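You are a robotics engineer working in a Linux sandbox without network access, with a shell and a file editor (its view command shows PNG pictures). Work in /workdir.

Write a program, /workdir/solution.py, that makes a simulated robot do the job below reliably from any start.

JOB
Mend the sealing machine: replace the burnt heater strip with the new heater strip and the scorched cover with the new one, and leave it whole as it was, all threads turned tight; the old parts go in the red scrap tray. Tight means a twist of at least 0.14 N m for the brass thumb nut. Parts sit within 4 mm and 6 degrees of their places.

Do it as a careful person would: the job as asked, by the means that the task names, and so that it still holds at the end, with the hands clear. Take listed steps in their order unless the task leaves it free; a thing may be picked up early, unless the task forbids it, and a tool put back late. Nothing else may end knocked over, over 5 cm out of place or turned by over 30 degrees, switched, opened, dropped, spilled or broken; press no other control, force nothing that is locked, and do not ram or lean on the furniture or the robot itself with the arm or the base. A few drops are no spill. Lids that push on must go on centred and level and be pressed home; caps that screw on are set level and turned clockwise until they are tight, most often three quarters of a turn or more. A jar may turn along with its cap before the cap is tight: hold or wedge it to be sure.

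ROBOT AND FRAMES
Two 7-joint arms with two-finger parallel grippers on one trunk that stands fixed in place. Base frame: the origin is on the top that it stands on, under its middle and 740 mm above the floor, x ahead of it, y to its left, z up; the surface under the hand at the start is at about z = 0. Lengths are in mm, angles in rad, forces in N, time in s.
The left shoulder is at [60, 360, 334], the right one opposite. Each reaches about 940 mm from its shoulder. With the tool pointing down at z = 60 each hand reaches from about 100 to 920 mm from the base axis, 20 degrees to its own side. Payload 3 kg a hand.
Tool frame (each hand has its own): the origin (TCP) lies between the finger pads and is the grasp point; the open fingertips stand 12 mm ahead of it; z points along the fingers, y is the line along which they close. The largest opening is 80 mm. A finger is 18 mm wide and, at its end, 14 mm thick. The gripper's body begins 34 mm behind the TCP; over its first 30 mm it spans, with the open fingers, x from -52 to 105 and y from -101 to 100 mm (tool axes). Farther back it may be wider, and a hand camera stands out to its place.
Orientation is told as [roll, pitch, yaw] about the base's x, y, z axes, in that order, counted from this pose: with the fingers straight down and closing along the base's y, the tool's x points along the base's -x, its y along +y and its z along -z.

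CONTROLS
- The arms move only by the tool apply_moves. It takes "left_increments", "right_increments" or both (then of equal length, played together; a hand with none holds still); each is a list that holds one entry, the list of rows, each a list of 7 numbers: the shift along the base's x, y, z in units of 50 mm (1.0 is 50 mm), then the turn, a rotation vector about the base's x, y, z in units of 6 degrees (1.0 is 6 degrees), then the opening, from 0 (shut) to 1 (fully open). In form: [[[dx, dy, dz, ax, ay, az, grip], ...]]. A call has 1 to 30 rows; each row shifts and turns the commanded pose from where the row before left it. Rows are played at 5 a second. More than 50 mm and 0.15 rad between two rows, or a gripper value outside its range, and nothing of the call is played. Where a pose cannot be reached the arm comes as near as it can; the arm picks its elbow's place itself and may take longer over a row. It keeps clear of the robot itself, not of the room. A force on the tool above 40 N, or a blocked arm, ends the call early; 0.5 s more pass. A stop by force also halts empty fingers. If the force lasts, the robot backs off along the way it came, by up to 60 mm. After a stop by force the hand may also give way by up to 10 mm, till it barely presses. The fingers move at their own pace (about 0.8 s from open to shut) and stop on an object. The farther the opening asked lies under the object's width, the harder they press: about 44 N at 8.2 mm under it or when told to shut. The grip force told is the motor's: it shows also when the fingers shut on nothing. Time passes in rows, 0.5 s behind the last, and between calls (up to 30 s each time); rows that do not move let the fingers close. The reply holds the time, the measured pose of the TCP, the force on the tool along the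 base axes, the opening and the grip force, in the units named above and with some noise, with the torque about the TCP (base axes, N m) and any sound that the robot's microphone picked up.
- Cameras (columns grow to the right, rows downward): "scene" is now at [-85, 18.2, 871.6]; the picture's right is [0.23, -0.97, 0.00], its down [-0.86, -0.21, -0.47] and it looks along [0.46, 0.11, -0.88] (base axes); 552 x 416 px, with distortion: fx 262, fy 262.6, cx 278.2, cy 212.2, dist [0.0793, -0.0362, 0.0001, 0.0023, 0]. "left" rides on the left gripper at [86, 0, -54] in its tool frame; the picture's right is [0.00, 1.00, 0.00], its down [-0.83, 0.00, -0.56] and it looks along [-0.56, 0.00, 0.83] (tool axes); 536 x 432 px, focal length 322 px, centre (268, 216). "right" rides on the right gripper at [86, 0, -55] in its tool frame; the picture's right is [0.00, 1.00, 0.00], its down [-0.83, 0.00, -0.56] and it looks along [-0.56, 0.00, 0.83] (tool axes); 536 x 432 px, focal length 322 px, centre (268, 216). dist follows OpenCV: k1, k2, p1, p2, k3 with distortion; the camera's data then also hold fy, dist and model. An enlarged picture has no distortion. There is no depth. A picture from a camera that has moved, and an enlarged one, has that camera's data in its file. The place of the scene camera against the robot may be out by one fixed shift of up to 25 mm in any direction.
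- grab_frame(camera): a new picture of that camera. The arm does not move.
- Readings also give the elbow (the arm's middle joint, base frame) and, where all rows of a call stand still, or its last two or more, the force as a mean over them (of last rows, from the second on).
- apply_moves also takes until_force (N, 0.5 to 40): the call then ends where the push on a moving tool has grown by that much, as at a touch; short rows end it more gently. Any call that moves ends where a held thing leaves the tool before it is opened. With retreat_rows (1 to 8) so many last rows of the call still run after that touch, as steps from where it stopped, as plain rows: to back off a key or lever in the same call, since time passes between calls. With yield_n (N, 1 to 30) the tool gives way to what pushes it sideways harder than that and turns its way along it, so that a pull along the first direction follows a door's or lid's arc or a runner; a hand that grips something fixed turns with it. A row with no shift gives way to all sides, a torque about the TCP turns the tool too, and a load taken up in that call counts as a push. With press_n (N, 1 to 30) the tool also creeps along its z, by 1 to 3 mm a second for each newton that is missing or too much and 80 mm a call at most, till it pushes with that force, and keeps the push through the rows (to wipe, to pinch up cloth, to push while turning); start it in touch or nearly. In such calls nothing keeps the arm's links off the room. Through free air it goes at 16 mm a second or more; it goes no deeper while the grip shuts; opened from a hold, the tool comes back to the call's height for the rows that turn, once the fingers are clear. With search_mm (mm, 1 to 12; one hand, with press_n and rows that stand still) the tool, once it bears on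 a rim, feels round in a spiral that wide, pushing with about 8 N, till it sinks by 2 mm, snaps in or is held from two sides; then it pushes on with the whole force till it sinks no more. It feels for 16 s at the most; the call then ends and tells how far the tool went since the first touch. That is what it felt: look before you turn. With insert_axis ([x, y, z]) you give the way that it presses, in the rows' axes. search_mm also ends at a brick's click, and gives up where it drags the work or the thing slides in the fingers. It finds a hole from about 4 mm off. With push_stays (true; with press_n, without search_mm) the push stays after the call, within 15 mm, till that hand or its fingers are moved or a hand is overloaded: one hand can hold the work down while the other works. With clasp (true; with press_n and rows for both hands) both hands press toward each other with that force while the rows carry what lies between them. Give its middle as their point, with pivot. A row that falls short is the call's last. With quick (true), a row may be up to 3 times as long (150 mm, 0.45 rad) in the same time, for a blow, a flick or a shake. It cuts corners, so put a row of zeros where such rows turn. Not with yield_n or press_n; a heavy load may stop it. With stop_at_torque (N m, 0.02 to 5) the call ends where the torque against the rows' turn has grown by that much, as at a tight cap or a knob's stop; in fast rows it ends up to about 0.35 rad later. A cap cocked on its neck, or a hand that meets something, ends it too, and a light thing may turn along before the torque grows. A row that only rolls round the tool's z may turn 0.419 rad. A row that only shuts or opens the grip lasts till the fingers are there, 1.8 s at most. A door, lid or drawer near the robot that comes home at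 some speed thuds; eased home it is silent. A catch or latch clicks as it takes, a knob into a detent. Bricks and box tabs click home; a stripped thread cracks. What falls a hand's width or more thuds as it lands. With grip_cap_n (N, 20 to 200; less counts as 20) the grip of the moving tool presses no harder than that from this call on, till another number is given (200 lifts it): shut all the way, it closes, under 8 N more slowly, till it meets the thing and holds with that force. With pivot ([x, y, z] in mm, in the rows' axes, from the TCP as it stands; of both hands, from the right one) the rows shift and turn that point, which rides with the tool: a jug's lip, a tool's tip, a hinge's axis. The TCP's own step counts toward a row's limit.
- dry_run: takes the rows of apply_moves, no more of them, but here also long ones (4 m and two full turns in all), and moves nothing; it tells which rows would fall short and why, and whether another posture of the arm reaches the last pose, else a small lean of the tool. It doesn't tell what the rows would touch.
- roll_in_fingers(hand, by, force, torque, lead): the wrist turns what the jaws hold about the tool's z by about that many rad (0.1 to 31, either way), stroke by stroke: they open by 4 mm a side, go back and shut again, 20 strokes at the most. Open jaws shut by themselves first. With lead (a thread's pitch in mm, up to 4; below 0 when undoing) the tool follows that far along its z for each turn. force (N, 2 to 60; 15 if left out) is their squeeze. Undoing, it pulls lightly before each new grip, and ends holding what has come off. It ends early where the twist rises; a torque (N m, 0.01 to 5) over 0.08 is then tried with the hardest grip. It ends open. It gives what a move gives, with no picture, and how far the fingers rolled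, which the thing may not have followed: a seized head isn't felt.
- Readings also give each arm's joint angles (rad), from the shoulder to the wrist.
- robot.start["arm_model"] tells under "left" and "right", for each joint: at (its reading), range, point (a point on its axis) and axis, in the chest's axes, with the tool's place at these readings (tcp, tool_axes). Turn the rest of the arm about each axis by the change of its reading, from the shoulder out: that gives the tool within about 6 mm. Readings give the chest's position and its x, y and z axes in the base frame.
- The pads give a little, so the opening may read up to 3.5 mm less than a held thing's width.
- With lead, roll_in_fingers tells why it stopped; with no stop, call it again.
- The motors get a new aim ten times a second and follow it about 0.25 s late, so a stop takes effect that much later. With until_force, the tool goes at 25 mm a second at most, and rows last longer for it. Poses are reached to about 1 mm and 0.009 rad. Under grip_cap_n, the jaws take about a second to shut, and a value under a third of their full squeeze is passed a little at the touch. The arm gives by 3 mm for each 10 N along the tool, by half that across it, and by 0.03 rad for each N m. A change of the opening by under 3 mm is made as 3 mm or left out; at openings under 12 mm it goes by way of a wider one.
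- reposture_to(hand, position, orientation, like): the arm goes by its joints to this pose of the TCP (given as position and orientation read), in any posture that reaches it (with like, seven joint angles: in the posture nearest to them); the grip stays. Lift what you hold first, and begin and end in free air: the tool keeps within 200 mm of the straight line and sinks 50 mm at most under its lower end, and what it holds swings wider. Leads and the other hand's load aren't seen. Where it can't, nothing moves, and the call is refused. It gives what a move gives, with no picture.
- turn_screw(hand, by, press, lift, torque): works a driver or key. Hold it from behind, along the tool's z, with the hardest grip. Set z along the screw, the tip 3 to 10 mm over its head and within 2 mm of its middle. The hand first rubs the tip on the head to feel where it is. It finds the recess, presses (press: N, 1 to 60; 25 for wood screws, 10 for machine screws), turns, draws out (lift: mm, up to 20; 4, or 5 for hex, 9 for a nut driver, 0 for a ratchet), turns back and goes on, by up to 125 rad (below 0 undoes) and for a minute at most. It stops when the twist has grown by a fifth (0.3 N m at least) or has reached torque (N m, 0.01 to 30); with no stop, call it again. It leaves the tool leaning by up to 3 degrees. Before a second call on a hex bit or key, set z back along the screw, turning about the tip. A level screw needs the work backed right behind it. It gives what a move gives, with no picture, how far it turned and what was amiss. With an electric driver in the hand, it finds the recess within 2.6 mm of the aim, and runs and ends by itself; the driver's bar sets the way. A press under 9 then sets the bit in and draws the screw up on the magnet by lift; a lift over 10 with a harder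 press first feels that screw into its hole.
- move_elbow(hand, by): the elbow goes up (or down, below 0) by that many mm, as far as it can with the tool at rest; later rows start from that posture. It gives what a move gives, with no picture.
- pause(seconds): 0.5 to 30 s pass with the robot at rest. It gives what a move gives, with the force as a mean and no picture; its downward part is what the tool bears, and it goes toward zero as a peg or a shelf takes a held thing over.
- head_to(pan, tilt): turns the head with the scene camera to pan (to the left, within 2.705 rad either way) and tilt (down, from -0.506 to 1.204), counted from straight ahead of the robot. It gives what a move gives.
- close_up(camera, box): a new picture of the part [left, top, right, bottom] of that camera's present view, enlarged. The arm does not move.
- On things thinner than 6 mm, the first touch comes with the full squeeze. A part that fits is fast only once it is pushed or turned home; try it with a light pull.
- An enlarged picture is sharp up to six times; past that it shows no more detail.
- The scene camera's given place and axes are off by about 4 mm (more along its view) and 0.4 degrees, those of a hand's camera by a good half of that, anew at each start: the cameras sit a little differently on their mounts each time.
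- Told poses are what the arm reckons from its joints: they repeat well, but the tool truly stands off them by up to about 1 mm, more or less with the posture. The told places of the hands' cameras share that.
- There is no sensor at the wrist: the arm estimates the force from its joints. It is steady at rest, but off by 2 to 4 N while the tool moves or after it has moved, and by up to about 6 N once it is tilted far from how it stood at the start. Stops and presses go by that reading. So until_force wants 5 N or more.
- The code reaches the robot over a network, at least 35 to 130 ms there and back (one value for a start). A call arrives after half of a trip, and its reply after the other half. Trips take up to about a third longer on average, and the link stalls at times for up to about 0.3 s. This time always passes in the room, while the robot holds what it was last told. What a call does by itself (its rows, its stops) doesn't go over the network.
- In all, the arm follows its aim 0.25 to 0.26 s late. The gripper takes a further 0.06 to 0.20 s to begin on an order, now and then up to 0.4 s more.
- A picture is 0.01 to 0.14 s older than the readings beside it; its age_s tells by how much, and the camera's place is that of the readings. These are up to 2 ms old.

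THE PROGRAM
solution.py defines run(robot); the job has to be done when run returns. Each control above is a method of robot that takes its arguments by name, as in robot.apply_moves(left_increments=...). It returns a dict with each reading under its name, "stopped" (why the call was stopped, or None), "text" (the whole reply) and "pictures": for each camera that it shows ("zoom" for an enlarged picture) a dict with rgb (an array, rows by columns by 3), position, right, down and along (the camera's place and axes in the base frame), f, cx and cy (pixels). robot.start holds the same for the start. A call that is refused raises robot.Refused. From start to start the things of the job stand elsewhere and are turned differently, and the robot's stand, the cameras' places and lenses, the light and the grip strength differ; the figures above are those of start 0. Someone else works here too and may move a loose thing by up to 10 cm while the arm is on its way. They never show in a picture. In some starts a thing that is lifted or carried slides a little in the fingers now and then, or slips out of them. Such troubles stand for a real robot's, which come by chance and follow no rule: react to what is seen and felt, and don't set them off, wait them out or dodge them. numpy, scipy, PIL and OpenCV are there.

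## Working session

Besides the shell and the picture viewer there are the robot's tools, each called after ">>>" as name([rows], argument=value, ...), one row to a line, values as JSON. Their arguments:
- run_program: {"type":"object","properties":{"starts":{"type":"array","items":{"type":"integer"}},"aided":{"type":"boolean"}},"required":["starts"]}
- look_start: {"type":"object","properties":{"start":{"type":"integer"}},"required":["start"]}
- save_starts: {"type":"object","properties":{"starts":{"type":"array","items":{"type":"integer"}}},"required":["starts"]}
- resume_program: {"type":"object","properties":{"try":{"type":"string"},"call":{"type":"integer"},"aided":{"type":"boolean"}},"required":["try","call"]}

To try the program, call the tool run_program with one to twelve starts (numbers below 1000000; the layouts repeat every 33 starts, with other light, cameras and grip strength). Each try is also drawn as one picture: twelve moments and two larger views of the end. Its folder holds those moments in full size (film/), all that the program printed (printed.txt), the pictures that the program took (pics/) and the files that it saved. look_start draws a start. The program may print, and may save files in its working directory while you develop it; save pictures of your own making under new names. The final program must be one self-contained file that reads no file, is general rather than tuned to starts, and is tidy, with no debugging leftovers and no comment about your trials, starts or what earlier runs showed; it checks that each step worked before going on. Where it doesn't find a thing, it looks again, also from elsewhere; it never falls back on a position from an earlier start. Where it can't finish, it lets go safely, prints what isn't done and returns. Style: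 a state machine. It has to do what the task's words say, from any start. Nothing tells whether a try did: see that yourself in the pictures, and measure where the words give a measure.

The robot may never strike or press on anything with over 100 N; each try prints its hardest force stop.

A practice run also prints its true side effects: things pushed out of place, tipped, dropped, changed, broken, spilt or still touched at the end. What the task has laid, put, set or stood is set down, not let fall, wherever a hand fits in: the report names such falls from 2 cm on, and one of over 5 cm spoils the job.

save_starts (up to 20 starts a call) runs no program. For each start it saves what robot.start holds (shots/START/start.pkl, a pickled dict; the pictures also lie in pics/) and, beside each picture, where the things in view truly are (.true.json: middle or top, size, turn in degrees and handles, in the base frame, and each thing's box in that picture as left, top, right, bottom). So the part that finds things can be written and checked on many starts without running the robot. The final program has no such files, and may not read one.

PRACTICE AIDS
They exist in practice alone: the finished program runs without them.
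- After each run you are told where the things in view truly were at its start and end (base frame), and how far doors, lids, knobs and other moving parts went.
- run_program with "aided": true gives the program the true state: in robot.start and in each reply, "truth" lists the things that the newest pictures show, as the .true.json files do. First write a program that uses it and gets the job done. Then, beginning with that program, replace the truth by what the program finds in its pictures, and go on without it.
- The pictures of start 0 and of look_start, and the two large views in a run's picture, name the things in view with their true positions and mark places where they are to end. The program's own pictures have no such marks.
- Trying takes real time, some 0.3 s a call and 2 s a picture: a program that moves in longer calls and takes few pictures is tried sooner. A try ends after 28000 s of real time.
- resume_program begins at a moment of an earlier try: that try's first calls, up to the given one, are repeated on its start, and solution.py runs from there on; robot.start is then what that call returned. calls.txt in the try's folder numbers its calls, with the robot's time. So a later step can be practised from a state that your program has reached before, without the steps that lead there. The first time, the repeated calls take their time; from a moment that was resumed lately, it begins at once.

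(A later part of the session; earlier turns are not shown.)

```bash
cd /workdir && cat src/c_vision.py src/d_hand.py
```

```text
# ----------------------------------------------------------------------------------------------------------- vision

Fit = namedtuple("Fit", "pose support merit spread")
Marks = namedtuple("Marks", "points tangents")
LYING = (2.0, 2.0, 0, 0, 0, 1.5)


class View:
    """A picture with the pose of its camera, the solids that stand in its way, and the table's colour in it."""

    def __init__(self, picture, camera, screens=(), white=None):
        self.rgb = np.asarray(picture["rgb"], np.float32)
        self.f, self.middle = float(picture["f"]), np.array([picture["cx"], picture["cy"]], float) - 0.5
        self.camera, self.screens = camera, list(screens)
        self.size = np.array(self.rgb.shape[1::-1])
        self.tone = cv2.GaussianBlur(np.sqrt(self.rgb / np.percentile(self.rgb, 90) + 0.02), (0, 0), 0.6)
        logs = np.log(cv2.GaussianBlur(self.rgb, (0, 0), 1.0) + 4)
        hues = logs[..., ::2] - logs[..., 1:2]
        self.white = np.median(hues[:300], axis=(0, 1)) if white is None else white
        self.hues = (hues - self.white).astype(np.float32)

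    def pixels(self, points):
        local = moved(inv(self.camera), points)
        return self.middle + self.f * local[..., :2] / np.maximum(local[..., 2:], 1e-3)

    def inside(self, pixels, margin):
        return ((pixels > margin) & (pixels < self.size - 1 - margin)).all(-1)

    def open_to(self, points, things, margin):
        """Which points are hidden by none of the things, each a pair of solids and a pose, grown by the margin."""
        free = np.ones(len(points), bool)
        for solids, pose in things:
            eye, local = moved(inv(pose), self.camera[:3, 3]), moved(inv(pose), points)
            for planes in (solid.planes for solid in solids if solid.planes is not None):
                gap = planes[:, :3] @ eye + planes[:, 3] - margin
                rate = (eye - local) @ planes[:, :3].T
                reach = gap / np.where(np.abs(rate) < 1e-9, 1e-9, rate)
                enter, leave = np.where(rate > 0, reach, 0).max(1), np.where(rate > 0, 1, np.minimum(reach, 1)).min(1)
                free &= enter >= leave
        return free


def sample(image, pixels):
    pixels = np.asarray(pixels, np.float32)
    return cv2.remap(image, pixels[..., 0], pixels[..., 1], cv2.INTER_LINEAR, borderMode=cv2.BORDER_REPLICATE)


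def likeness(hues, tint):
    """From 0 to 1, how near each of the hues is to the tint."""
    return np.exp(-((hues - tint) ** 2).sum(-1) / (2 * (0.05 + 0.15 * np.linalg.norm(tint)) ** 2), dtype="f")


def visible_marks(view, solids, pose, others=(), spacing=7.0):
    """Points on the edges that the view should show, in the thing's own frame; spacing is in pixels."""
    eye = moved(inv(pose), view.camera[:3, 3])
    rows = [np.zeros((0, 9))]
    for start, end, face, other_face, radius in (edge for solid in solids for edge in solid.edges):
        facing = int(face @ (eye - start) > 0) + int(other_face @ (eye - start) > 0)
        if facing == 0 or (facing == 2 and (radius > 0.9 or face @ other_face > 0.7)):
            continue
        middle, length, tangent = (start + end) / 2, np.linalg.norm(end - start), unit(end - start)
        extent = length * view.f / np.linalg.norm(eye - middle)
        count = int(np.clip(round(extent / spacing), extent > 1.2, 80))
        sharp = middle + np.outer((np.arange(count) + 0.5) / max(count, 1) - 0.5, tangent) * max(length - 2 * radius, 0)
        outward = face + other_face
        grazing = unit(np.cross(middle - eye, tangent) if facing == 1 else outward)
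        rounded = sharp + radius * (grazing * np.sign(grazing @ outward) - outward)
        rows.append(np.c_[sharp, rounded, np.tile(tangent, (count, 1))])
    sharp, points, tangents = np.split(np.concatenate(rows), 3, 1)
    world = moved(pose, sharp + 0.8 * unit(eye - sharp))
    keep = view.inside(view.pixels(world), 3) & (np.abs((unit(points - eye) * tangents).sum(1)) < 0.95)
    keep &= view.open_to(world, [(solids, pose), *others], -0.15) & view.open_to(world, view.screens, 1.2)
    return Marks(points[keep], tangents[keep])


def edge_profiles(view, pose, marks, reach):
    """For each mark: the edge strength across it, pixel by pixel, and how far each of six motions shifts it."""
    here = view.pixels(moved(pose, marks.points))
    along = unit(view.pixels(moved(pose, marks.points + 0.1 * marks.tangents)) - here)
    across = along[:, ::-1] * (1, -1)
    shifts = np.stack([((view.pixels(moved(pose @ nudge(0.01 * step), marks.points)) - here) * across).sum(1) / 0.01
                       for step in np.eye(6)], 1)
    line = here[:, None] + np.arange(-reach - 1, reach + 2)[:, None] * across[:, None]
    tone = sum(sample(view.tone, line + side * along[:, None]) for side in (-2, -1, 0, 1, 2)) / 5
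    return np.linalg.norm(tone[:, 2:] - tone[:, :-2], axis=2), shifts


def nearest_edges(strength, reach):
    """The offset and the strength of the best edge near the middle of each profile."""
    before, at, after = strength[:, :-2], strength[:, 1:-1], strength[:, 2:]
    offsets = np.arange(1 - reach, reach) + 0.5 * (after - before) / np.maximum(2 * at - before - after, 1e-6)
    peak = np.where((at >= before) & (at > after), at, 0)
    best = np.argmax(np.sqrt(peak) * np.exp(-0.5 * (np.clip(offsets, -9, 9) / 1.6) ** 2), 1)[:, None]
    return np.take_along_axis(offsets, best, 1)[:, 0], np.take_along_axis(peak, best, 1)[:, 0]


def sweep(views, marks, pose, spans):
    """The motion, within the spans, that lays the marks on the most edge."""
    reach = 45
    strength, shifts = map(np.concatenate, zip(*(edge_profiles(v, pose, m, reach) for v, m in zip(views, marks))))
    steps = np.ceil(spans * np.abs(shifts).max(0) / 1.8)
    while np.prod(2 * steps + 1) * len(shifts) > 6e6:
        steps[np.argmax(steps)] -= 1
    grid = np.array(list(itertools.product(*(np.linspace(-s, s, 2 * int(n) + 1) * (n > 0)
                                             for s, n in zip(spans, steps)))))
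    blur = np.median(np.linalg.norm(shifts * spans / np.maximum(steps, 1), axis=1)) / 3
    edge = strength / (strength + 0.06)
    edge = gaussian_filter1d(edge - gaussian_filter1d(edge, 4, axis=1), max(blur, 0.3), axis=1)
    columns = np.clip(np.rint(grid @ shifts.T).astype(int) + reach, 0, 2 * reach)
    weight = 1 / np.sqrt(((np.abs(unit(shifts[:, :3]) @ unit(shifts[:, :3]).T)) > 0.9).sum(1).clip(8))
    score = edge[np.arange(len(shifts)), columns] @ weight / weight.sum()
    return grid[np.argmax(score - 0.002 * ((grid / np.maximum(spans, 1e-9)) ** 2).sum(1))]


def fit(views, solids, pose, spans=LYING, others=(), loose=None):
    """Lay a thing's edges on those in the views.

    spans tells how far it may be off in each of the six motions of its own frame; loose may free further motions for
    the last, fine steps. The result holds the share of the marks that found an edge (support), the same with weak
    edges counting less (merit), and how well each motion is known.
    """
    spans = np.array(spans, float)
    doubt = np.maximum(spans, 1e-4) if loose is None else np.maximum(spans, loose).clip(1e-4)
    total, first = np.zeros(6), pose
    for round_ in range(5):
        if round_ < 2:
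            marks = [visible_marks(view, solids, pose, others) for view in views]
            views, marks = [v for v, m in zip(views, marks) if len(m.points)], [m for m in marks if len(m.points)]
            if sum(len(m.points) for m in marks) < 6:
                return Fit(first, 0.0, 0.0, np.full(6, np.inf))
        if round_ == 0:
            step = sweep(views, marks, pose, spans)
        else:
            strength, shifts = map(np.concatenate, zip(*(edge_profiles(v, pose, m, 4) for v, m in zip(views, marks))))
            offset, peak = nearest_edges(strength, 4)
            step, leeway = np.zeros(6), np.maximum(1.2, 0.35 * np.linalg.norm(shifts[:, :3], axis=1))
            for scale in np.outer((1.0, 0.7, 0.5), leeway):
                weight = peak ** 2 / (peak ** 2 + 0.04 ** 2) / (1 + ((offset - shifts @ step) / scale) ** 2) ** 2
                normal = shifts.T @ (shifts * weight[:, None]) + np.diag(1 / doubt ** 2)
                step = np.linalg.solve(normal, shifts.T @ (weight * offset) - total / doubt ** 2)
        pose, total = pose @ nudge(step), total + step
    peak *= np.abs(offset - shifts @ step) < np.maximum(leeway, np.minimum(2.2 * leeway - 1.2, 3))
    crosswise = np.abs(np.concatenate([m.tangents for m in marks])[:, 1]) > 0.7

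    def share(found, prior, count):
        """The few crosswise marks alone tell the place along a long thing, so they count for a third."""
        return sum(part * (found[group].sum() + prior * count) / (group.sum() + count)
                   for part, group in ((1 / 3, crosswise), (2 / 3, ~crosswise)))

    return Fit(pose, share(peak > 0.02, 0.6, 2), share(peak ** 2 / (peak ** 2 + 0.06 ** 2), 0.3, 8),
               np.sqrt(np.diag(inv(normal))))


def face_of(part):
    """Corners of the patch that has the part's colour."""
    if part.face is None:
        return part.solids[0].corners[4:]
    x, y, z = part.face
    return np.array([(-x, -y, z), (x, -y, z), (x, y, z), (-x, y, z)], float)


def colour_share(views, part, pose, others=()):
    """The share of the part's visible face that has its colour."""
    if part.tint is None:
        return 1.0
    a, b, _, d = face_of(part)
    steps = np.linspace(0.1, 0.9, 9)
    points = moved(pose, [a + i * (b - a) + j * (d - a) + (0, 0, 0.5) for i in steps for j in steps])
    alike = []
    for view in views:
        pixels = view.pixels(points)
        shown = view.inside(pixels, 1) & view.open_to(points, [*view.screens, *others, (part.solids, pose)], 0)
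        alike.extend(likeness(sample(view.hues, pixels[None])[0, shown], part.tint) > 0.2)
    return np.mean(alike) if len(alike) > 3 else 1.0


def stencil(count, grain, outlines):
    """Lines (pairs of ends) and filled polygons drawn on a square that wraps round its corner."""
    canvas = np.zeros((count, count), np.uint8)
    for outline in outlines:
        points = np.rint((outline / grain + count // 2) * 16).astype(np.int32)
        if len(points) == 2:
            cv2.line(canvas, *map(tuple, points.tolist()), 255, 1, cv2.LINE_AA, 4)
        else:
            cv2.fillConvexPoly(canvas, points, 255, cv2.LINE_AA, 4)
    return np.fft.ifftshift(canvas).astype(np.float32) / 255


def edge_mask(view, things):
    """An image that is 1 along the edges of the things, and 0 elsewhere."""
    mask = np.zeros(view.rgb.shape[:2], np.float32)
    for solids, pose in things:
        for u, v in view.pixels(moved(pose, visible_marks(view, solids, pose, spacing=3).points)):
            cv2.circle(mask, (round(u), round(v)), 8, 1, -1)
    return mask


def candidates(view, part, guess, reach, swing, most=6, apart=2, known=()):
    """The likeliest level poses of a part within reach (mm) and swing (degrees) of the guess, and at its height.

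    They lie more than apart steps of the search from one another. The edges of the known things do not count.
    """
    grain, mask = part.grain, edge_mask(view, known)
    count = next_fast_len(int((2 * reach + 1.15 * part.length + 30) / grain))
    axis = (np.arange(count) - count // 2) * grain
    plan = np.stack(np.meshgrid(axis, axis), -1)
    blur = max(0.4 * grain * view.f / np.linalg.norm(view.camera[:3, 3] - guess[:3, 3]), 0.3)

    def from_above(image, height):
        points = np.dstack([plan + guess[:2, 3], np.full((count, count), guess[2, 3] + height)])
        pixels = view.pixels(points)
        free = view.open_to(points[::4, ::4].reshape(-1, 3), view.screens, 2).reshape(points[::4, ::4].shape[:2])
        shown = view.inside(pixels, 2) & free.repeat(4, 0).repeat(4, 1)[:count, :count] & (sample(mask, pixels) < 0.5)
        return sample(cv2.GaussianBlur(image, (0, 0), blur), pixels), shown

    layers = {}
    for start, end, face, other_face, _ in (edge for solid in part.solids for edge in solid.edges):
        run = complex(*(end - start)[:2])
        if max(face[2], other_face[2]) > 0.8 and abs(start[2] - end[2]) < 1 and (part in NUTS or abs(run) > 15):
            layers.setdefault(round(start[2]), {}).setdefault(round(np.angle(run) % np.pi, 2), []).append([start, end])
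    fields = {}
    for height in layers:
        tone, shown = from_above(view.tone, height)
        slope = cv2.Sobel(tone, -1, 1, 0) / 8 + 1j * cv2.Sobel(tone, -1, 0, 1) / 8
        fields[height] = fft2(-(slope ** 2).sum(2) / ((np.abs(slope) ** 2).sum(2) + 0.025 ** 2) * shown)
    if part.tint is not None:
        like, shown = from_above(likeness(view.hues, part.tint), face_of(part)[0, 2])
        colour = fft2(np.where(shown, like, 0.2))

    turns = 0 if part in NUTS else int(swing * np.radians(part.length) / grain / 3)
    best, best_yaw = np.full((2, count, count), -np.inf)
    for yaw in heading(guess) + swing * np.arange(-turns, turns + 1) / max(turns, 1):
        def drawn(outlines):
            return stencil(count, grain, [moved(flat(yaw=yaw), outline)[:, :2] for outline in outlines])
        patterns = {height: sum(drawn(lines) * np.exp(2j * (direction + np.radians(yaw)), dtype=np.complex64)
                                for direction, lines in groups.items()) for height, groups in layers.items()}
        spectrum = sum(fields[height] * fft2(pattern).conj() for height, pattern in patterns.items())
        spectrum /= sum(np.abs(pattern).sum() for pattern in patterns.values())
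        if part.tint is not None:
            face = face_of(part)
            inner = drawn([face])
            ring = drawn([face + 26 * np.sign(face)]) - drawn([face + 14 * np.sign(face)])
            spectrum += colour * fft2(inner / inner.sum() - 0.6 * ring / ring.sum()).conj()
        score = ifft2(spectrum).real
        best, best_yaw = np.maximum(score, best), np.where(score > best, yaw, best_yaw)
    peaks = np.argwhere((best == maximum_filter(best, 2 * apart + 1)) & (np.linalg.norm(plan, axis=2) < reach))
    peaks = sorted(map(tuple, peaks), key=lambda peak: -best[peak])[:most]
    return [flat(*(plan[peak] + guess[:2, 3]), guess[2, 3], best_yaw[peak]) for peak in peaks]
# ------------------------------------------------------------------------------------------------------------ a hand

FULL_OPENING = 80.0
ROWS_A_CALL = 30


class Setback(Exception):
    """Something went otherwise than planned; the step may be tried again."""


class Lost(Setback):
    """A thing is not where it should be, and this hand has to look for it near that pose."""

    def __init__(self, hand, part, near, how):
        super().__init__(f"the {part.name} {how}")
        self.hand, self.part, self.near = hand, part, near


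class Hand:
    """An arm with its gripper and its camera.

    aim and opening are what it was last told. load is the part that it holds, and held is that part's pose in the
    tool's frame.
    """

    def __init__(self, robot, side, readings):
        self.robot, self.side, self.readings = robot, side, readings
        self.sign = 1 if side == "left" else -1
        self.shoulder = np.array([60.0, 360.0 * self.sign, 334.0])
        self.aim, self.opening = self.pose, min(self.read("width"), FULL_OPENING)
        self.mount = self.white = self.load = self.held = None
        self.heard = ""

    def read(self, name):
        return self.readings[f"{self.side}_{name}"]

    @property
    def pose(self):
        turn = Rotation.from_euler("xyz", self.read("orientation")).as_matrix()
        return rigid(turn @ FINGERS_DOWN, self.read("position"))

    def call(self, control, **arguments):
        reply = getattr(self.robot, control)(**arguments)
        self.readings.update(reply)
        self.heard += str(reply.get("heard", ""))
        return reply

    def bearing(self, pose):
        """The direction from the shoulder to a pose, in degrees."""
        return np.degrees(np.arctan2(*(pose[:3, 3] - self.shoulder)[1::-1]))

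    def wrist_yaw(self, pose):
        """The tool's yaw, counted the way round that the wrist can turn."""
        middle = self.bearing(pose) - 45 * self.sign
        return middle + wrap(np.degrees(np.arctan2(-pose[0, 1], pose[1, 1])) - middle)

    def between(self, start, end, shares):
        """Poses at these shares of the straight way from start to end."""
        yaw, turn = self.wrist_yaw(start), self.wrist_yaw(end) - self.wrist_yaw(start)
        first, last = flat(yaw=-yaw) @ rigid(start[:3, :3]), flat(yaw=-yaw - turn) @ rigid(end[:3, :3])
        tip, shift = np.degrees(turn_between(first, last)), end[:3, 3] - start[:3, 3]
        return [flat(*(start[:3, 3] + s * shift), yaw + s * turn) @ nudge([0, 0, 0, *(s * tip)]) @ first
                for s in shares]

    def swing(self, start, end):
        """The degrees that the tool turns from start to end."""
        return max(abs(self.wrist_yaw(end) - self.wrist_yaw(start)),
                   np.degrees(np.linalg.norm(turn_between(start, end))))

    def trace(self, corners, pace, turn=7.0):
        """Poses along a way through the corners, at most pace (mm) and turn (degrees) apart."""
        poses = []
        for start, end in zip(corners, corners[1:]):
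            count = int(max(np.linalg.norm((end - start)[:3, 3]) / pace, self.swing(start, end) / turn) - 1e-6) + 1
            poses += self.between(start, end, np.arange(1, count + 1) / count)
        return poses

    def increments(self, steps):
        before = [self.aim] + [pose for pose, _ in steps]
        rows = [[*(pose - last)[:3, 3] / 50, *np.degrees(turn_between(last, pose)) / 6, opening / FULL_OPENING]
                for last, (pose, opening) in zip(before, steps)]
        return {f"{self.side}_increments": [np.array(rows).tolist()]}

    def reaches(self, poses):
        """How many of the poses the arm would reach, one after the other."""
        report = self.robot.dry_run(**self.increments([(pose, self.opening) for pose in poses]))["text"]
        short = re.search(r"row (\d+)", report)
        return int(short.group(1)) - 1 if short else len(poses)

    def play(self, steps, **options):
        """Go through the steps, each a pose and an opening. Tells whether it was stopped on the way."""
        for first in range(0, len(steps), ROWS_A_CALL):
            batch = steps[first:first + ROWS_A_CALL]
            reply = self.call("apply_moves", **self.increments(batch), **options)
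            halted = bool(reply["stopped"]) or any("out of reach" in key for key in reply)
            self.aim, self.opening = batch[-1]
            if halted or np.linalg.norm((self.pose - self.aim)[:3, 3]) > 5:
                self.aim = self.pose
            if self.load and self.read("width") < self.load.hold.width - 4:
                part, self.load = self.load, None
                raise Lost(self, part, self.pose @ self.held, "has left the fingers")
            if halted:
                return True
        return False

    def follow(self, poses, opening=None, **options):
        return self.play([(pose, self.opening if opening is None else opening) for pose in poses], **options)

    def move(self, *corners, pace=40.0, **options):
        """Go straight from corner to corner, and wait a row at each so that it is not cut."""
        return self.follow(self.trace([self.aim, *(pose for pose in corners for _ in range(2))], pace), **options)

    def feel(self, rise, pace=0.7, force=6.0):
        """Go slowly up or down. Tells whether that much force came up before the end."""
        return self.move(raised(self.aim, rise), pace=pace, until_force=force)

    def creep(self, goal, slow=4.0, force=8.0):
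        """Go toward a goal till that much force comes up, over the last stretch at a slow pace."""
        way = (goal - self.aim)[:3, 3]
        near = flat(*-unit(way) * min(slow, np.linalg.norm(way))) @ goal
        self.follow(self.trace([self.aim, near], 2.5) + self.trace([near, goal, goal], 0.7), until_force=force)

    def grip(self, opening):
        self.follow([self.aim] * 2, opening)

    def grip_nothing(self, opening):
        self.load = None
        self.grip(opening)

    def rolled(self, degrees, opening):
        """Steps that roll the tool about its own axis, clockwise as seen from behind it."""
        count = int(abs(degrees) / 23) + 1
        return [(self.aim @ flat(yaw=degrees * (i + 1) / count), opening) for i in range(count)]

    def twist(self):
        """The torque about the upright, as the mean of a few readings."""
        return np.mean([self.call("pause", seconds=0.5)[f"{self.side}_torque"][2] for _ in range(3)])

    def settle(self, goal, points, tolerance=0.35, tries=6):
        """Come down onto the goal, aiming off against the joints' play till the points (tool frame) are there."""
        aim = goal
        for _ in range(tries):
            if self.move(raised(aim, 3), aim):
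                raise Setback(f"the {self.side} hand was stopped on its way")
            if np.linalg.norm((moved(goal, points) - moved(self.pose, points))[:, :2], axis=1).max() < tolerance:
                return
            turn = Rotation.from_rotvec(0.75 * turn_between(self.pose, goal)).as_matrix()
            aim = rigid(turn @ aim[:3, :3], aim[:3, 3] + 0.75 * (goal - self.pose)[:3, 3])

    def take_posture(self, joints):
        """Keep the tool where it is, and bring the arm near these joint angles."""
        orientation = Rotation.from_matrix(self.aim[:3, :3] @ FINGERS_DOWN).as_euler("xyz")
        self.call("reposture_to", hand=self.side, position=self.aim[:3, 3].tolist(),
                  orientation=orientation.tolist(), like=list(joints))
        self.aim = self.pose

    def raise_elbow(self):
        """The elbow sinks sideways with every sweep of the arm, which costs the wrist some of its range."""
        if abs(self.read("joint angles")[2]) > 0.6:
            self.call("move_elbow", hand=self.side, by=120)
            self.aim = self.pose

    def calibrate(self):
        """Find the camera's true place on the gripper from where it sees the open fingers. Tells whether it did."""
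        picture = self.call("grab_frame", camera=self.side)["pictures"][self.side]
        axes = Rotation.from_matrix(np.array([picture["right"], picture["down"], picture["along"]]).T).as_matrix()
        view = View(picture, inv(self.pose) @ rigid(axes, picture["position"]))
        pads = fit([view], pad_lines(FULL_OPENING), np.eye(4), (8, 8, 8, 0, 0, 0), loose=(0, 0, 0, 0.3, 0.05, 0.3))
        if pads.support > 0.75:
            self.mount, self.white = inv(pads.pose) @ view.camera, view.white
        return self.mount is not None

    def view(self, box=None):
        """What the hand's camera sees, or the box of it enlarged."""
        if box is None:
            picture = self.call("grab_frame", camera=self.side)["pictures"][self.side]
        else:
            picture = self.call("close_up", camera=self.side, box=box)["pictures"]["zoom"]
        return View(picture, self.pose @ self.mount, [(fingers(self.read("width")), self.pose)], self.white)
```

```bash
cd /workdir && cat src/e_room.py src/f_looking.py
```

```text
# -------------------------------------------------------------------------------------------- the room and its ways

CELL, MAP_CORNER, MAP_CELLS = 4.0, np.array([-100.0, -800.0]), (220, 400)
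FAR = 35.0
# How far (mm) a load may slide down in the fingers on the way, and how far (degrees) it may tip.
MOST_SLIDE, MOST_TIP = 3.0, 14.0


def spread_out(points, poses):
    """The points at each of the poses, as an array of poses by four by points."""
    return np.array(poses, np.float32) @ np.c_[points, np.ones(len(points))].T.astype(np.float32)


def planes_of(things):
    """The planes of each solid of the things, in the base frame."""
    return [(solid.planes @ inv(pose)).astype(np.float32)
            for solids, pose in things for solid in solids if solid.planes is not None]


def gaps(points, poses, things):
    """For each pose of the points, how far they keep from the things; more than FAR counts as FAR."""
    cloud = spread_out(points, poses)
    extent = np.array(list(itertools.product(*zip(cloud.min((0, 2)), cloud.max((0, 2)))))).T
    near = [planes for planes in planes_of(things) if (planes @ extent).min(1).max() < FAR]
    return np.min([np.full(len(cloud), FAR), *((planes @ cloud).max(1).min(1) for planes in near)], axis=0)


def relief(things, margin):
    """A map of how high the things stand, each grown by the margin."""
    x, y = (MAP_CORNER + CELL * np.indices(MAP_CELLS).reshape(2, -1).T).T.astype(np.float32)
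    heights = np.zeros(len(x))
    for a, b, c, d in (planes.T[..., None] for planes in planes_of(things)):
        upper = c[:, 0] > -1e-4
        meets = (margin - d - a * x - b * y) / np.where(np.abs(c) < 1e-4, 1e-4, c)
        top = meets[upper].min(0)
        heights = np.maximum(heights, np.where(top > meets[~upper].max(0), top, 0))
    return heights.reshape(MAP_CELLS)


def elbow_slack(hand, pose):
    """How much nearer to the shoulder the wrist could come before the elbow is fully bent."""
    axis = pose[..., :3, 2]
    inward = hand.shoulder - (pose[..., :3, 3] - 207 * axis)
    aside = inward - axis * (inward * axis).sum(-1, keepdims=True)
    return np.linalg.norm(inward - 88 * unit(aside), axis=-1) - 212


class Room:
    """Where each thing was last seen or left, and how a hand gets past them."""

    def __init__(self):
        self.at = {}
        self.body = skin(HAND_BODY)
        self.leaflet = [ALL_THINGS], np.eye(4)

    def on_sealer(self, pose):
        x, y, z = (inv(self.at[SEALER]) @ pose)[:3, 3]
        return abs(x) < 150 and -85 < y < 35 and DECK - 5 < z < 90

    def in_tray(self, part):
        if part not in self.at:
            return False
        x, y, z = np.abs(moved(inv(self.at[TRAY]) @ self.at[part], part.bulk.corners)).max(0)
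        return x < 152 and y < 72 and z < 45

    def seat(self, part):
        return self.at[SEALER] @ part.seat

    def seated(self, part):
        """Whether a part lies on its seat; a nut may still stand at the top of its thread."""
        if part not in self.at or part.lie:
            return False
        local = inv(self.seat(part)) @ self.at[part]
        if part in NUTS:
            return np.linalg.norm(local[:2, 3]) < 4 and local[2, 3] < THREAD_LENGTH + 3
        ends = moved(local, [(s * part.length / 2, 0, 0) for s in SIDES])
        return abs(local[0, 3]) < 3.5 and np.abs(ends[:, 1:]).max() < 4 and local[2, 2] > 0.99

    def nut_rests(self):
        return [self.at[SEALER] @ rest for rest in NUT_RESTS]

    def parked(self, nut):
        return nut in self.at and nut.round and any(distance(rest, self.at[nut]) < 8 for rest in self.nut_rests())

    def note(self, part, pose):
        """Keep a thing's new pose; what lies on the sealer goes along with it."""
        if part is SEALER and SEALER in self.at:
            for rider in [other for other, place in self.at.items() if self.on_sealer(place)]:
                self.at[rider] = pose @ inv(self.at[SEALER]) @ self.at[rider]
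        self.at[part] = pose

    def things(self, *without):
        """The solids of what may hide a thing or stand in the way, each with its pose."""
        known = [([TABLE], np.eye(4))] + [(part.solids, pose) for part, pose in self.at.items() if part not in without]
        return known + ([(SEALER_ARM, self.at[SEALER])] if SEALER in self.at else [])

    def bounds(self):
        """The room that a hand stays out of."""
        return [(FIXTURES, np.eye(4)), self.leaflet]

    def admits(self, hand, poses):
        """Whether the hand's body is clear of everything at these poses, and within the arm's range."""
        slack = elbow_slack(hand, np.array(poses))
        return (-12 < slack.min() and slack.max() < 520
                and gaps(self.body, poses, self.bounds() + self.things()).min() > 2)

    def ways(self, hand, goal):
        """Ways over all things to the goal, from the best on: short, easy for the arm, and low if it has a load."""
        slid = [flat(z=MOST_SLIDE) @ pitched(tip) @ hand.held for tip in both(MOST_TIP)] if hand.load else []
        load = [moved(held, skin([hand.load.bulk])) for held in slid]
        points = np.concatenate([self.body, skin(fingers(hand.read("width"))), *load])
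        ground = np.maximum(relief(self.bounds(), -1), relief([([LOW_THINGS], np.eye(4)), *self.things()], 9))
        start, found = hand.aim, []
        shares = np.linspace(0, 1, int(max(distance(start, goal) / 24, hand.swing(start, goal) / 6.9)) + 2)
        straight = np.array(hand.between(start, goal, shares))
        sideways = unit(np.cross((0, 0, 1), (goal - start)[:3, 3]))
        for turning in ((0, 1), (0, 0.5), (0.5, 1)):
            turned = np.array(hand.between(start, goal, np.interp(shares, turning, (0, 1))))
            for aside, where in itertools.product((0, -40, 40, -90, 90, -150, 150, -220, 220), (0.5, 0.25, 0.75)):
                poses = turned.copy()
                poses[:, :3, 3] = straight[:, :3, 3] + np.outer(np.interp(shares, (0, where, 1), (0, aside, 0)), sideways)
                x, y, z, _ = spread_out(points, poses).swapaxes(0, 1)
                cells = tuple(np.rint((along - corner) / CELL).astype(int).clip(0, count - 1)
                              for along, corner, count in zip((x, y), MAP_CORNER, MAP_CELLS))
                sunk = ground[cells] - z
                poses[:, 2, 3] += maximum_filter1d(sunk[:, sunk[0] < 200].max(1).clip(0), 3)
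                way = [start, *poses, goal]
                length = np.linalg.norm(np.diff(np.array(way)[:, :3, 3], axis=0), axis=1).sum()
                cramped = np.maximum(10 - elbow_slack(hand, poses), 0).max() ** 2
                fall = 6 * poses[:, 2, 3].mean() if hand.load else 0
                if poses[:, 2, 3].max() < 460:
                    found.append((length + cramped + fall + 30 * (turning != (0, 1)), way))
        return [way for _, way in sorted(found, key=lambda entry: entry[0])]

    def route(self, hand, goal, then=()):
        """A way to the goal that the arm can follow, and go on from to the poses in then; or None."""
        ways = self.ways(hand, goal) if self.admits(hand, [goal, *then]) else []
        for way in ways[:3] + ways[3:30:4]:
            poses = [*way[1:-2:len(way) // 12 + 1], way[-2], goal, *then]
            if hand.reaches(poses) == len(poses):
                return way
        return None

    def travel(self, hand, goal, then=(), opening=None):
        """Take the hand to the goal if there is a way, and tell whether there was."""
        way = self.route(hand, goal, then)
        if way and hand.follow(hand.trace([*way[:2], *way[1:-1], *way[-2:], goal], 40), opening):
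            raise Setback(f"the {hand.side} hand was stopped on its way")
        return way is not None
# ---------------------------------------------------------------------------------------------------- finding things

# Where the camera goes, about the place where a thing went missing; and the heights at which it is looked for.
SEARCH_ROUND = ((0, 0), (0, -90), (-80, 0), (0, 90), (80, 0), (0, -230), (0, 230), (-150, -130), (-150, 130),
                (190, -130), (190, 130))
SEARCH_HEIGHTS = (3, 19, 35, 52, 70)
Sighting = namedtuple("Sighting", "merit sure lie pose middle")


def lookouts(hand, place, away):
    """Tool poses from which the camera looks at a place from that far away, the steepest views first."""
    for lean, yaw in itertools.product((30, 10, -10), (0, hand.bearing(place))):
        tool = tool_at(yaw=yaw, lean=lean)
        yield flat(*place[:3, 3] - moved(tool @ hand.mount, (0, 0, away))) @ tool


def rested(part, pose):
    """A part's pose, laid level on one of the surfaces if it is nearly there."""
    laid = level(pose, min(SURFACES, key=lambda z: abs(z - pose[2, 3])))
    off = moved(laid, part.bulk.corners) - moved(pose, part.bulk.corners)
    return laid if np.abs(off[:, 2]).max() < 3.5 else pose


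class Looker:
    """Both hands, and how they keep track of the things with their cameras."""

    def __init__(self, robot):
        readings = dict(robot.start)
        self.left, self.right = Hand(robot, "left", readings), Hand(robot, "right", readings)
        self.room = Room()
        self.at = self.room.at

    def go(self, hand, goal, **options):
        if not self.room.travel(hand, goal, **options):
            raise Setback(f"the {hand.side} hand finds no way")

    def look_at(self, hand, place, away):
        """Turn the hand's camera on a place. Tells whether the hand got there."""
        opening = None if hand.load else FULL_OPENING
        return any(self.room.travel(hand, pose, opening=opening) for pose in lookouts(hand, place, away))

    def look(self, hand, box=None):
        """A view from the hand; a whole one also tells anew how its load lies in the fingers."""
        view = hand.view(box)
        if hand.load and box is None:
            self.check_hold(hand, view)
        if hand.load:
            view.screens.append(([hand.load.bulk], hand.pose @ hand.held))
        return view

    def check_hold(self, hand, view):
        """Find how the load lies in the fingers. It may have slid down, and tipped about the line between them."""
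        part = hand.load
        spans = (0, 0, 2, 0, 0, 0) if part in NUTS else (3, 0, 1.5, 0, 2, 0)
        loose = (0, 0.2, 0, 0, 0, 0) if part in NUTS else (0, 0.3, 0, 0, 0, 0.5)

        def slid(sink, tip):
            seen = fit([view], part.solids, raised(hand.pose @ pitched(tip) @ hand.held, -sink), spans, loose=loose)
            return seen._replace(support=seen.support - 0.003 * (abs(sink) + abs(tip)))

        best = slid(0, 0)
        if best.support < 0.85:
            tips = (0,) if part in NUTS else range(-12, 13, 4)
            best = max((slid(sink, tip) for sink in (-2, 0, 3, 6, 9) for tip in tips), key=lambda seen: seen.support)
        if best.support > 0.5:
            hand.held = inv(hand.pose) @ best.pose

    def judged(self, views, part, seen):
        """A fit, with no support where the colour is wrong or where the part's twin is known to lie."""
        coloured = colour_share(views, part, seen.pose, self.room.things(part)) > 0.4
        twin = any(other is not part and other.kind == part.kind and distance(place, seen.pose) < 12
                   for other, place in self.at.items())
        return seen if coloured and not twin else seen._replace(support=0.0, merit=0.0)

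    def match(self, views, part, pose):
        """Fit a part that lies near a pose, as high and as tilted as that."""
        spans = (4, 4, 0, 0, 0, 0 if part.round else 2 if part.length > 30 else 10)
        seen = fit(views, part.solids, pose, spans, self.room.things(part), loose=(0, 0, 0.7, 0, 0, 0))
        return self.judged(views, part, seen._replace(pose=pose @ level(inv(pose) @ seen.pose, 0)))

    def scan(self, view, part, guess, reach, swing):
        """Fits of a part at its likeliest places round a guess."""
        found = [self.match([view], part, pose) for pose in candidates(view, part, guess, reach, swing)]
        return [seen for seen in found if seen.spread[:2].max() < 1.5]

    def find(self, hand, part, middle):
        """Look for a part that has not been seen yet, far round the middle of where it belongs."""
        if part not in self.at:
            best = max(self.scan(self.look(hand), part, middle, 180, 35), key=lambda seen: seen.merit, default=None)
            if best is None or best.support < (0.5 if part.tint else 0.65):
                raise Lost(hand, part, middle, "is not in sight")
            self.room.note(part, best.pose)

    def spot(self, hand, part, view=None):
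        """See a part where it was left, or else near there. Returns how far it was off."""
        view, known = view or self.look(hand), self.at[part]
        stayed = best = self.match([view], part, known)
        if stayed.support < 0.9:
            best = max([stayed, *self.scan(view, part, known, 130, 20)],
                       key=lambda seen: seen.merit + 0.06 * (seen is stayed))
        off = distance(best.pose, known) + abs(np.radians(heading(inv(known) @ best.pose))) * part.length / 2
        if best.support < (0.8 if off > 12 else 0.5 if part.tint else 0.65):
            raise Lost(hand, part, known, "is not seen where it was left")
        self.room.note(part, best.pose)
        return off

    def try_lie(self, views, part, lie, middle):
        """Fit a part to several views, taking it to lie in a certain way with its middle near a pose."""
        part.assume(lie)
        centre, others = flat(*part.bulk.corners.mean(0)), self.room.things(part)
        if part in NUTS:
            stages = [(6, 6, 10, 0, 0, 0), (2, 2, 2, 0, 0, 15 * lie)]
        else:
            stages = [(0, 8, 10, 0, 20, 4), (25, 2, 2, 0, 0, 0), (0, 5, 7, 15, 0, 0)] if part.hold else [(12, 12, 0, 0, 0, 3)]
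        pose = middle @ inv(centre)
        for spans in stages:
            seen = fit(views, part.solids, pose, spans, others, loose=(3, 3, 3, 6, 4, 2) if part.hold else None)
            pose = seen.pose
        seen = self.judged(views, part, seen)
        lies_there = abs(gaps(skin(part.solids), [pose], others)[0]) < 4 and seen.spread[:3].max() < 1.5
        merit = (seen.support + seen.merit) / 2 + 0.08 * (lie == 0) + 0.2 * lies_there - 0.1 * abs(pose[2, 1])
        return Sighting(merit, lies_there and seen.support > 0.92 - 0.02 * len(views), lie, pose, pose @ centre)

    def recognise(self, views, part, guesses):
        """The likeliest way that a part lies: upright at one of the guesses, or otherwise at one of the best."""
        found = sorted((self.try_lie(views, part, 0, guess) for guess in guesses), key=lambda seen: -seen.merit)
        places = [seen.middle for k, seen in enumerate(found)
                  if all(np.linalg.norm((other.middle - seen.middle)[:3, 3]) > 8 for other in found[:k])][:3]
        for place, lie in itertools.product(places, range(1, len(part.shapes))):
            for yaw in range(0, 180, 30) if part in NUTS else (0,):
                found.append(self.try_lie(views, part, lie, place @ flat(yaw=yaw)))
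        return max(found, key=lambda seen: seen.merit)

    def seek(self, hand, part, near):
        """Look down round a place from one side after the other till the views agree on where a part lies."""
        views, guesses = [], []
        for shift in SEARCH_ROUND:
            place = level(flat(*shift) @ near, 30)
            if self.look_at(hand, place, 220 + 0.6 * part.length):
                views.append(self.look(hand))
                views[-1].screens += self.room.bounds()
                guesses += self.guesses(views, part, place)
            if len(views) > 2 and guesses:
                seen = self.recognise(views, part, guesses)
                guesses = [seen.middle]
                if seen.sure:
                    part.assume(seen.lie)
                    self.room.note(part, rested(part, seen.pose))
                    return
        raise Setback(f"the {part.name} is nowhere to be seen")

    def guesses(self, views, part, place):
        """Where the last view may show the middle of a part. In every other view, known edges are passed over."""
        part.assume(UPSIDE_DOWN if len(views) % 3 == 0 else 0)
        heights, swing = (SEARCH_HEIGHTS, 90) if part.hold else ((0,), 40)
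        known = self.room.things(part) if len(views) % 2 else ()
        return [pose @ flat(*part.bulk.corners.mean(0)) for height in heights
                for pose in candidates(views[-1], part, level(place, height), 170, swing, 3, 15, known)]
```

```bash
cd /workdir && cat src/g_handling.py
```

```text
# ------------------------------------------------------------------------------------------------ taking and putting

HIGH_HOVER, LOW_HOVER = 85.0, 32.0


class Handler(Looker):
    """What both hands can do with any part."""

    def turns(self, hand, part):
        """The poses that are the same to a part, each with a cost: it is best with the camera toward the own arm."""
        pose = self.at[part]
        if part.round:
            square = heading(self.at[SEALER]) - 90 - heading(pose)
            return [(pose @ flat(yaw=square + yaw), abs(yaw) / 45) for yaw in range(-150, 181, 30)]
        return [(way, abs(wrap(heading(way) - hand.bearing(way))) / 20) for way in (pose, pose @ flat(yaw=180))]

    def grasps(self, hand, part, bound_for):
        """Ways to hold a part, the handiest first: the part's pose, and the tool's pose in that.

        They leave room for the hand, both here and at the poses that the part is bound for.
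        """
        along, height, lean, opening, width, side = part.hold
        floor = 0 if moved(self.at[part], part.bulk.corners)[:, 2].min() < 3 else TRAY_FLOOR
        tips = np.r_[skin(fingers(opening), 5), skin(fingers(width + 2), 5)]
        things = [*self.room.things(part), ([TABLE], flat(z=floor))]
        leans = [other for other in range(lean - 40, 39, 8) if other > -12]
        shifts = (0,) if part in NUTS else (0, 8, -8, -20, 25, -50, 50)
        options = [(cost + abs(other - lean) / 7 + abs(shift) / 25, pose, tool_at(-along - shift, 0, height, 0, other))
                   for pose, cost in self.turns(hand, part) for other in leans for shift in shifts]
        for _, pose, grasp in sorted(options, key=lambda option: option[0]):
            rises = [raised(grasp, rise) for rise in np.arange(0, side - 2 - moved(grasp, tips)[:, 2].min(), 0.5)]
            free = np.flatnonzero(gaps(tips, pose @ np.array(rises), things) > 1) if rises else []
            if len(free) and self.room.admits(hand, [place @ rises[free[0]] for place in (pose, *bound_for)]):
                yield pose, rises[free[0]]

    def hover(self, hand, part, bound_for, skip):
        """Bring the hand over a part, passing by so many ways to hold it. Returns the grasp in the part's frame."""
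        grasps = list(itertools.islice(self.grasps(hand, part, bound_for), 14))
        for pose, grasp in grasps[skip:] + grasps[:skip]:
            if self.room.travel(hand, backed(pose @ grasp, HIGH_HOVER), [pose @ grasp], part.hold.opening):
                self.at[part] = pose
                hand.raise_elbow()
                return grasp
        raise Setback(f"the {hand.side} hand cannot get at the {part.name}")

    def close_in(self, hand, part, grasp):
        """From the hover, bring the open fingers round a part, watching that it stays. Tells whether they are."""
        watched = SEALER if part in STRIPS and self.room.seated(part) else part
        if self.spot(hand, watched) > 8:
            return False
        hand.move(backed(self.at[part] @ grasp, LOW_HOVER))
        if self.spot(hand, watched) > 8:
            return False
        goal = self.at[part] @ grasp
        hand.settle(backed(goal, LOW_HOVER), [(0, 0, 0), (0, 40, 0)], 0.6, 3)
        start = hand.aim
        hand.creep(backed(start, -LOW_HOVER))
        if (inv(goal) @ hand.pose)[2, 3] > -2.5 and self.spot(hand, watched) < 3:
            return True
        hand.move(backed(start, 20))
        return False

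    def close_on(self, hand, part):
        """Shut the fingers on a part, which centres and squares it between them. Tells whether they have it."""
        hand.grip(0)
        if abs(hand.read("width") - part.hold.width) > 2.2:
            hand.grip(part.hold.opening)
            return False
        lying = inv(hand.pose) @ self.at.pop(part)
        hand.load = part
        hand.held = flat(lying[0, 3], 0, lying[2, 3]) @ pitched(np.degrees(np.arctan2(lying[0, 2], lying[2, 2])))
        return True

    def lift(self, hand, part, pull, bound_for=()):
        """Get hold of a part and pull it up with no more than that force. Tells whether it came; if not it is left."""
        for attempt in range(6):
            grasp = self.hover(hand, part, bound_for, max(attempt - 1, 0))
            if self.close_in(hand, part, grasp):
                if self.close_on(hand, part):
                    break
                hand.move(backed(hand.aim, HIGH_HOVER))
        else:
            raise Setback(f"the fingers do not get hold of the {part.name}")
        start = hand.aim
        if hand.feel(24, min(pull / 9, 1.5), pull):
            hand.move(start, pace=2.5, until_force=8)
            self.let_go(hand)
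            return False
        hand.move(raised(hand.aim, 10))
        self.look(hand)
        return True

    def take(self, hand, part, pull=12.0, bound_for=()):
        if hand.load is not part and not self.lift(hand, part, pull, bound_for):
            raise Setback(f"the {part.name} does not come free")

    def let_go(self, hand, place=None):
        """Open the fingers and draw back. The load stays at the place, or else as it was held."""
        part = hand.load
        self.at[part] = hand.pose @ hand.held if place is None else place
        hand.grip_nothing(part.hold.opening)
        hand.move(backed(hand.aim, 20), pace=10)
        hand.move(backed(hand.aim, HIGH_HOVER - 20))

    def lower_onto(self, hand, place, above, tolerance=0.35, slow=30.0):
        """Lower the load from that far above a place till it touches. Returns how far it then is above the place."""
        goal, half = place @ inv(hand.held), hand.load.length / 2
        hand.settle(raised(goal, above), moved(hand.held, [(-half, 0, 0), (half, 0, 0)]), tolerance)
        hand.creep(raised(hand.aim, goal[2, 3] - hand.pose[2, 3] - 3), slow, 6)
        if hand.pose[2, 3] - goal[2, 3] > 1.5:
            self.look(hand)
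        return (hand.pose @ hand.held - place)[2, 3]

    def landing(self, hand, place, tip):
        """The load's pose when, tipped by so much, it or the fingers touch the floor of a place."""
        load = corners_of(hand.load.solids)
        pose = place @ pitched(tip) @ flat(z=-load[:, 2].mean())
        points = np.r_[load, moved(inv(hand.held), corners_of(fingers(hand.read("width"))))]
        return raised(pose, place[2, 3] - moved(pose, points)[:, 2].min())

    def put(self, hand, places, tips=(0,)):
        """Set the load down on the first of the places that the hand can get to."""
        over = 30 + hand.load.length / 14
        for tip, place in itertools.product(tips, places):
            goal = self.landing(hand, place, tip) @ inv(hand.held)
            if self.room.travel(hand, raised(goal, over), [goal]):
                break
        else:
            raise Setback(f"there is no room for the {hand.load.name}")
        self.look(hand)
        if self.lower_onto(hand, self.landing(hand, place, tip), 20, 1.5, 9) > 5:
            hand.move(raised(hand.aim, 25), pace=10)
            raise Setback(f"the {hand.load.name} does not come to lie")
        hand.move(raised(hand.aim, 1.5))
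        self.let_go(hand, place)
```

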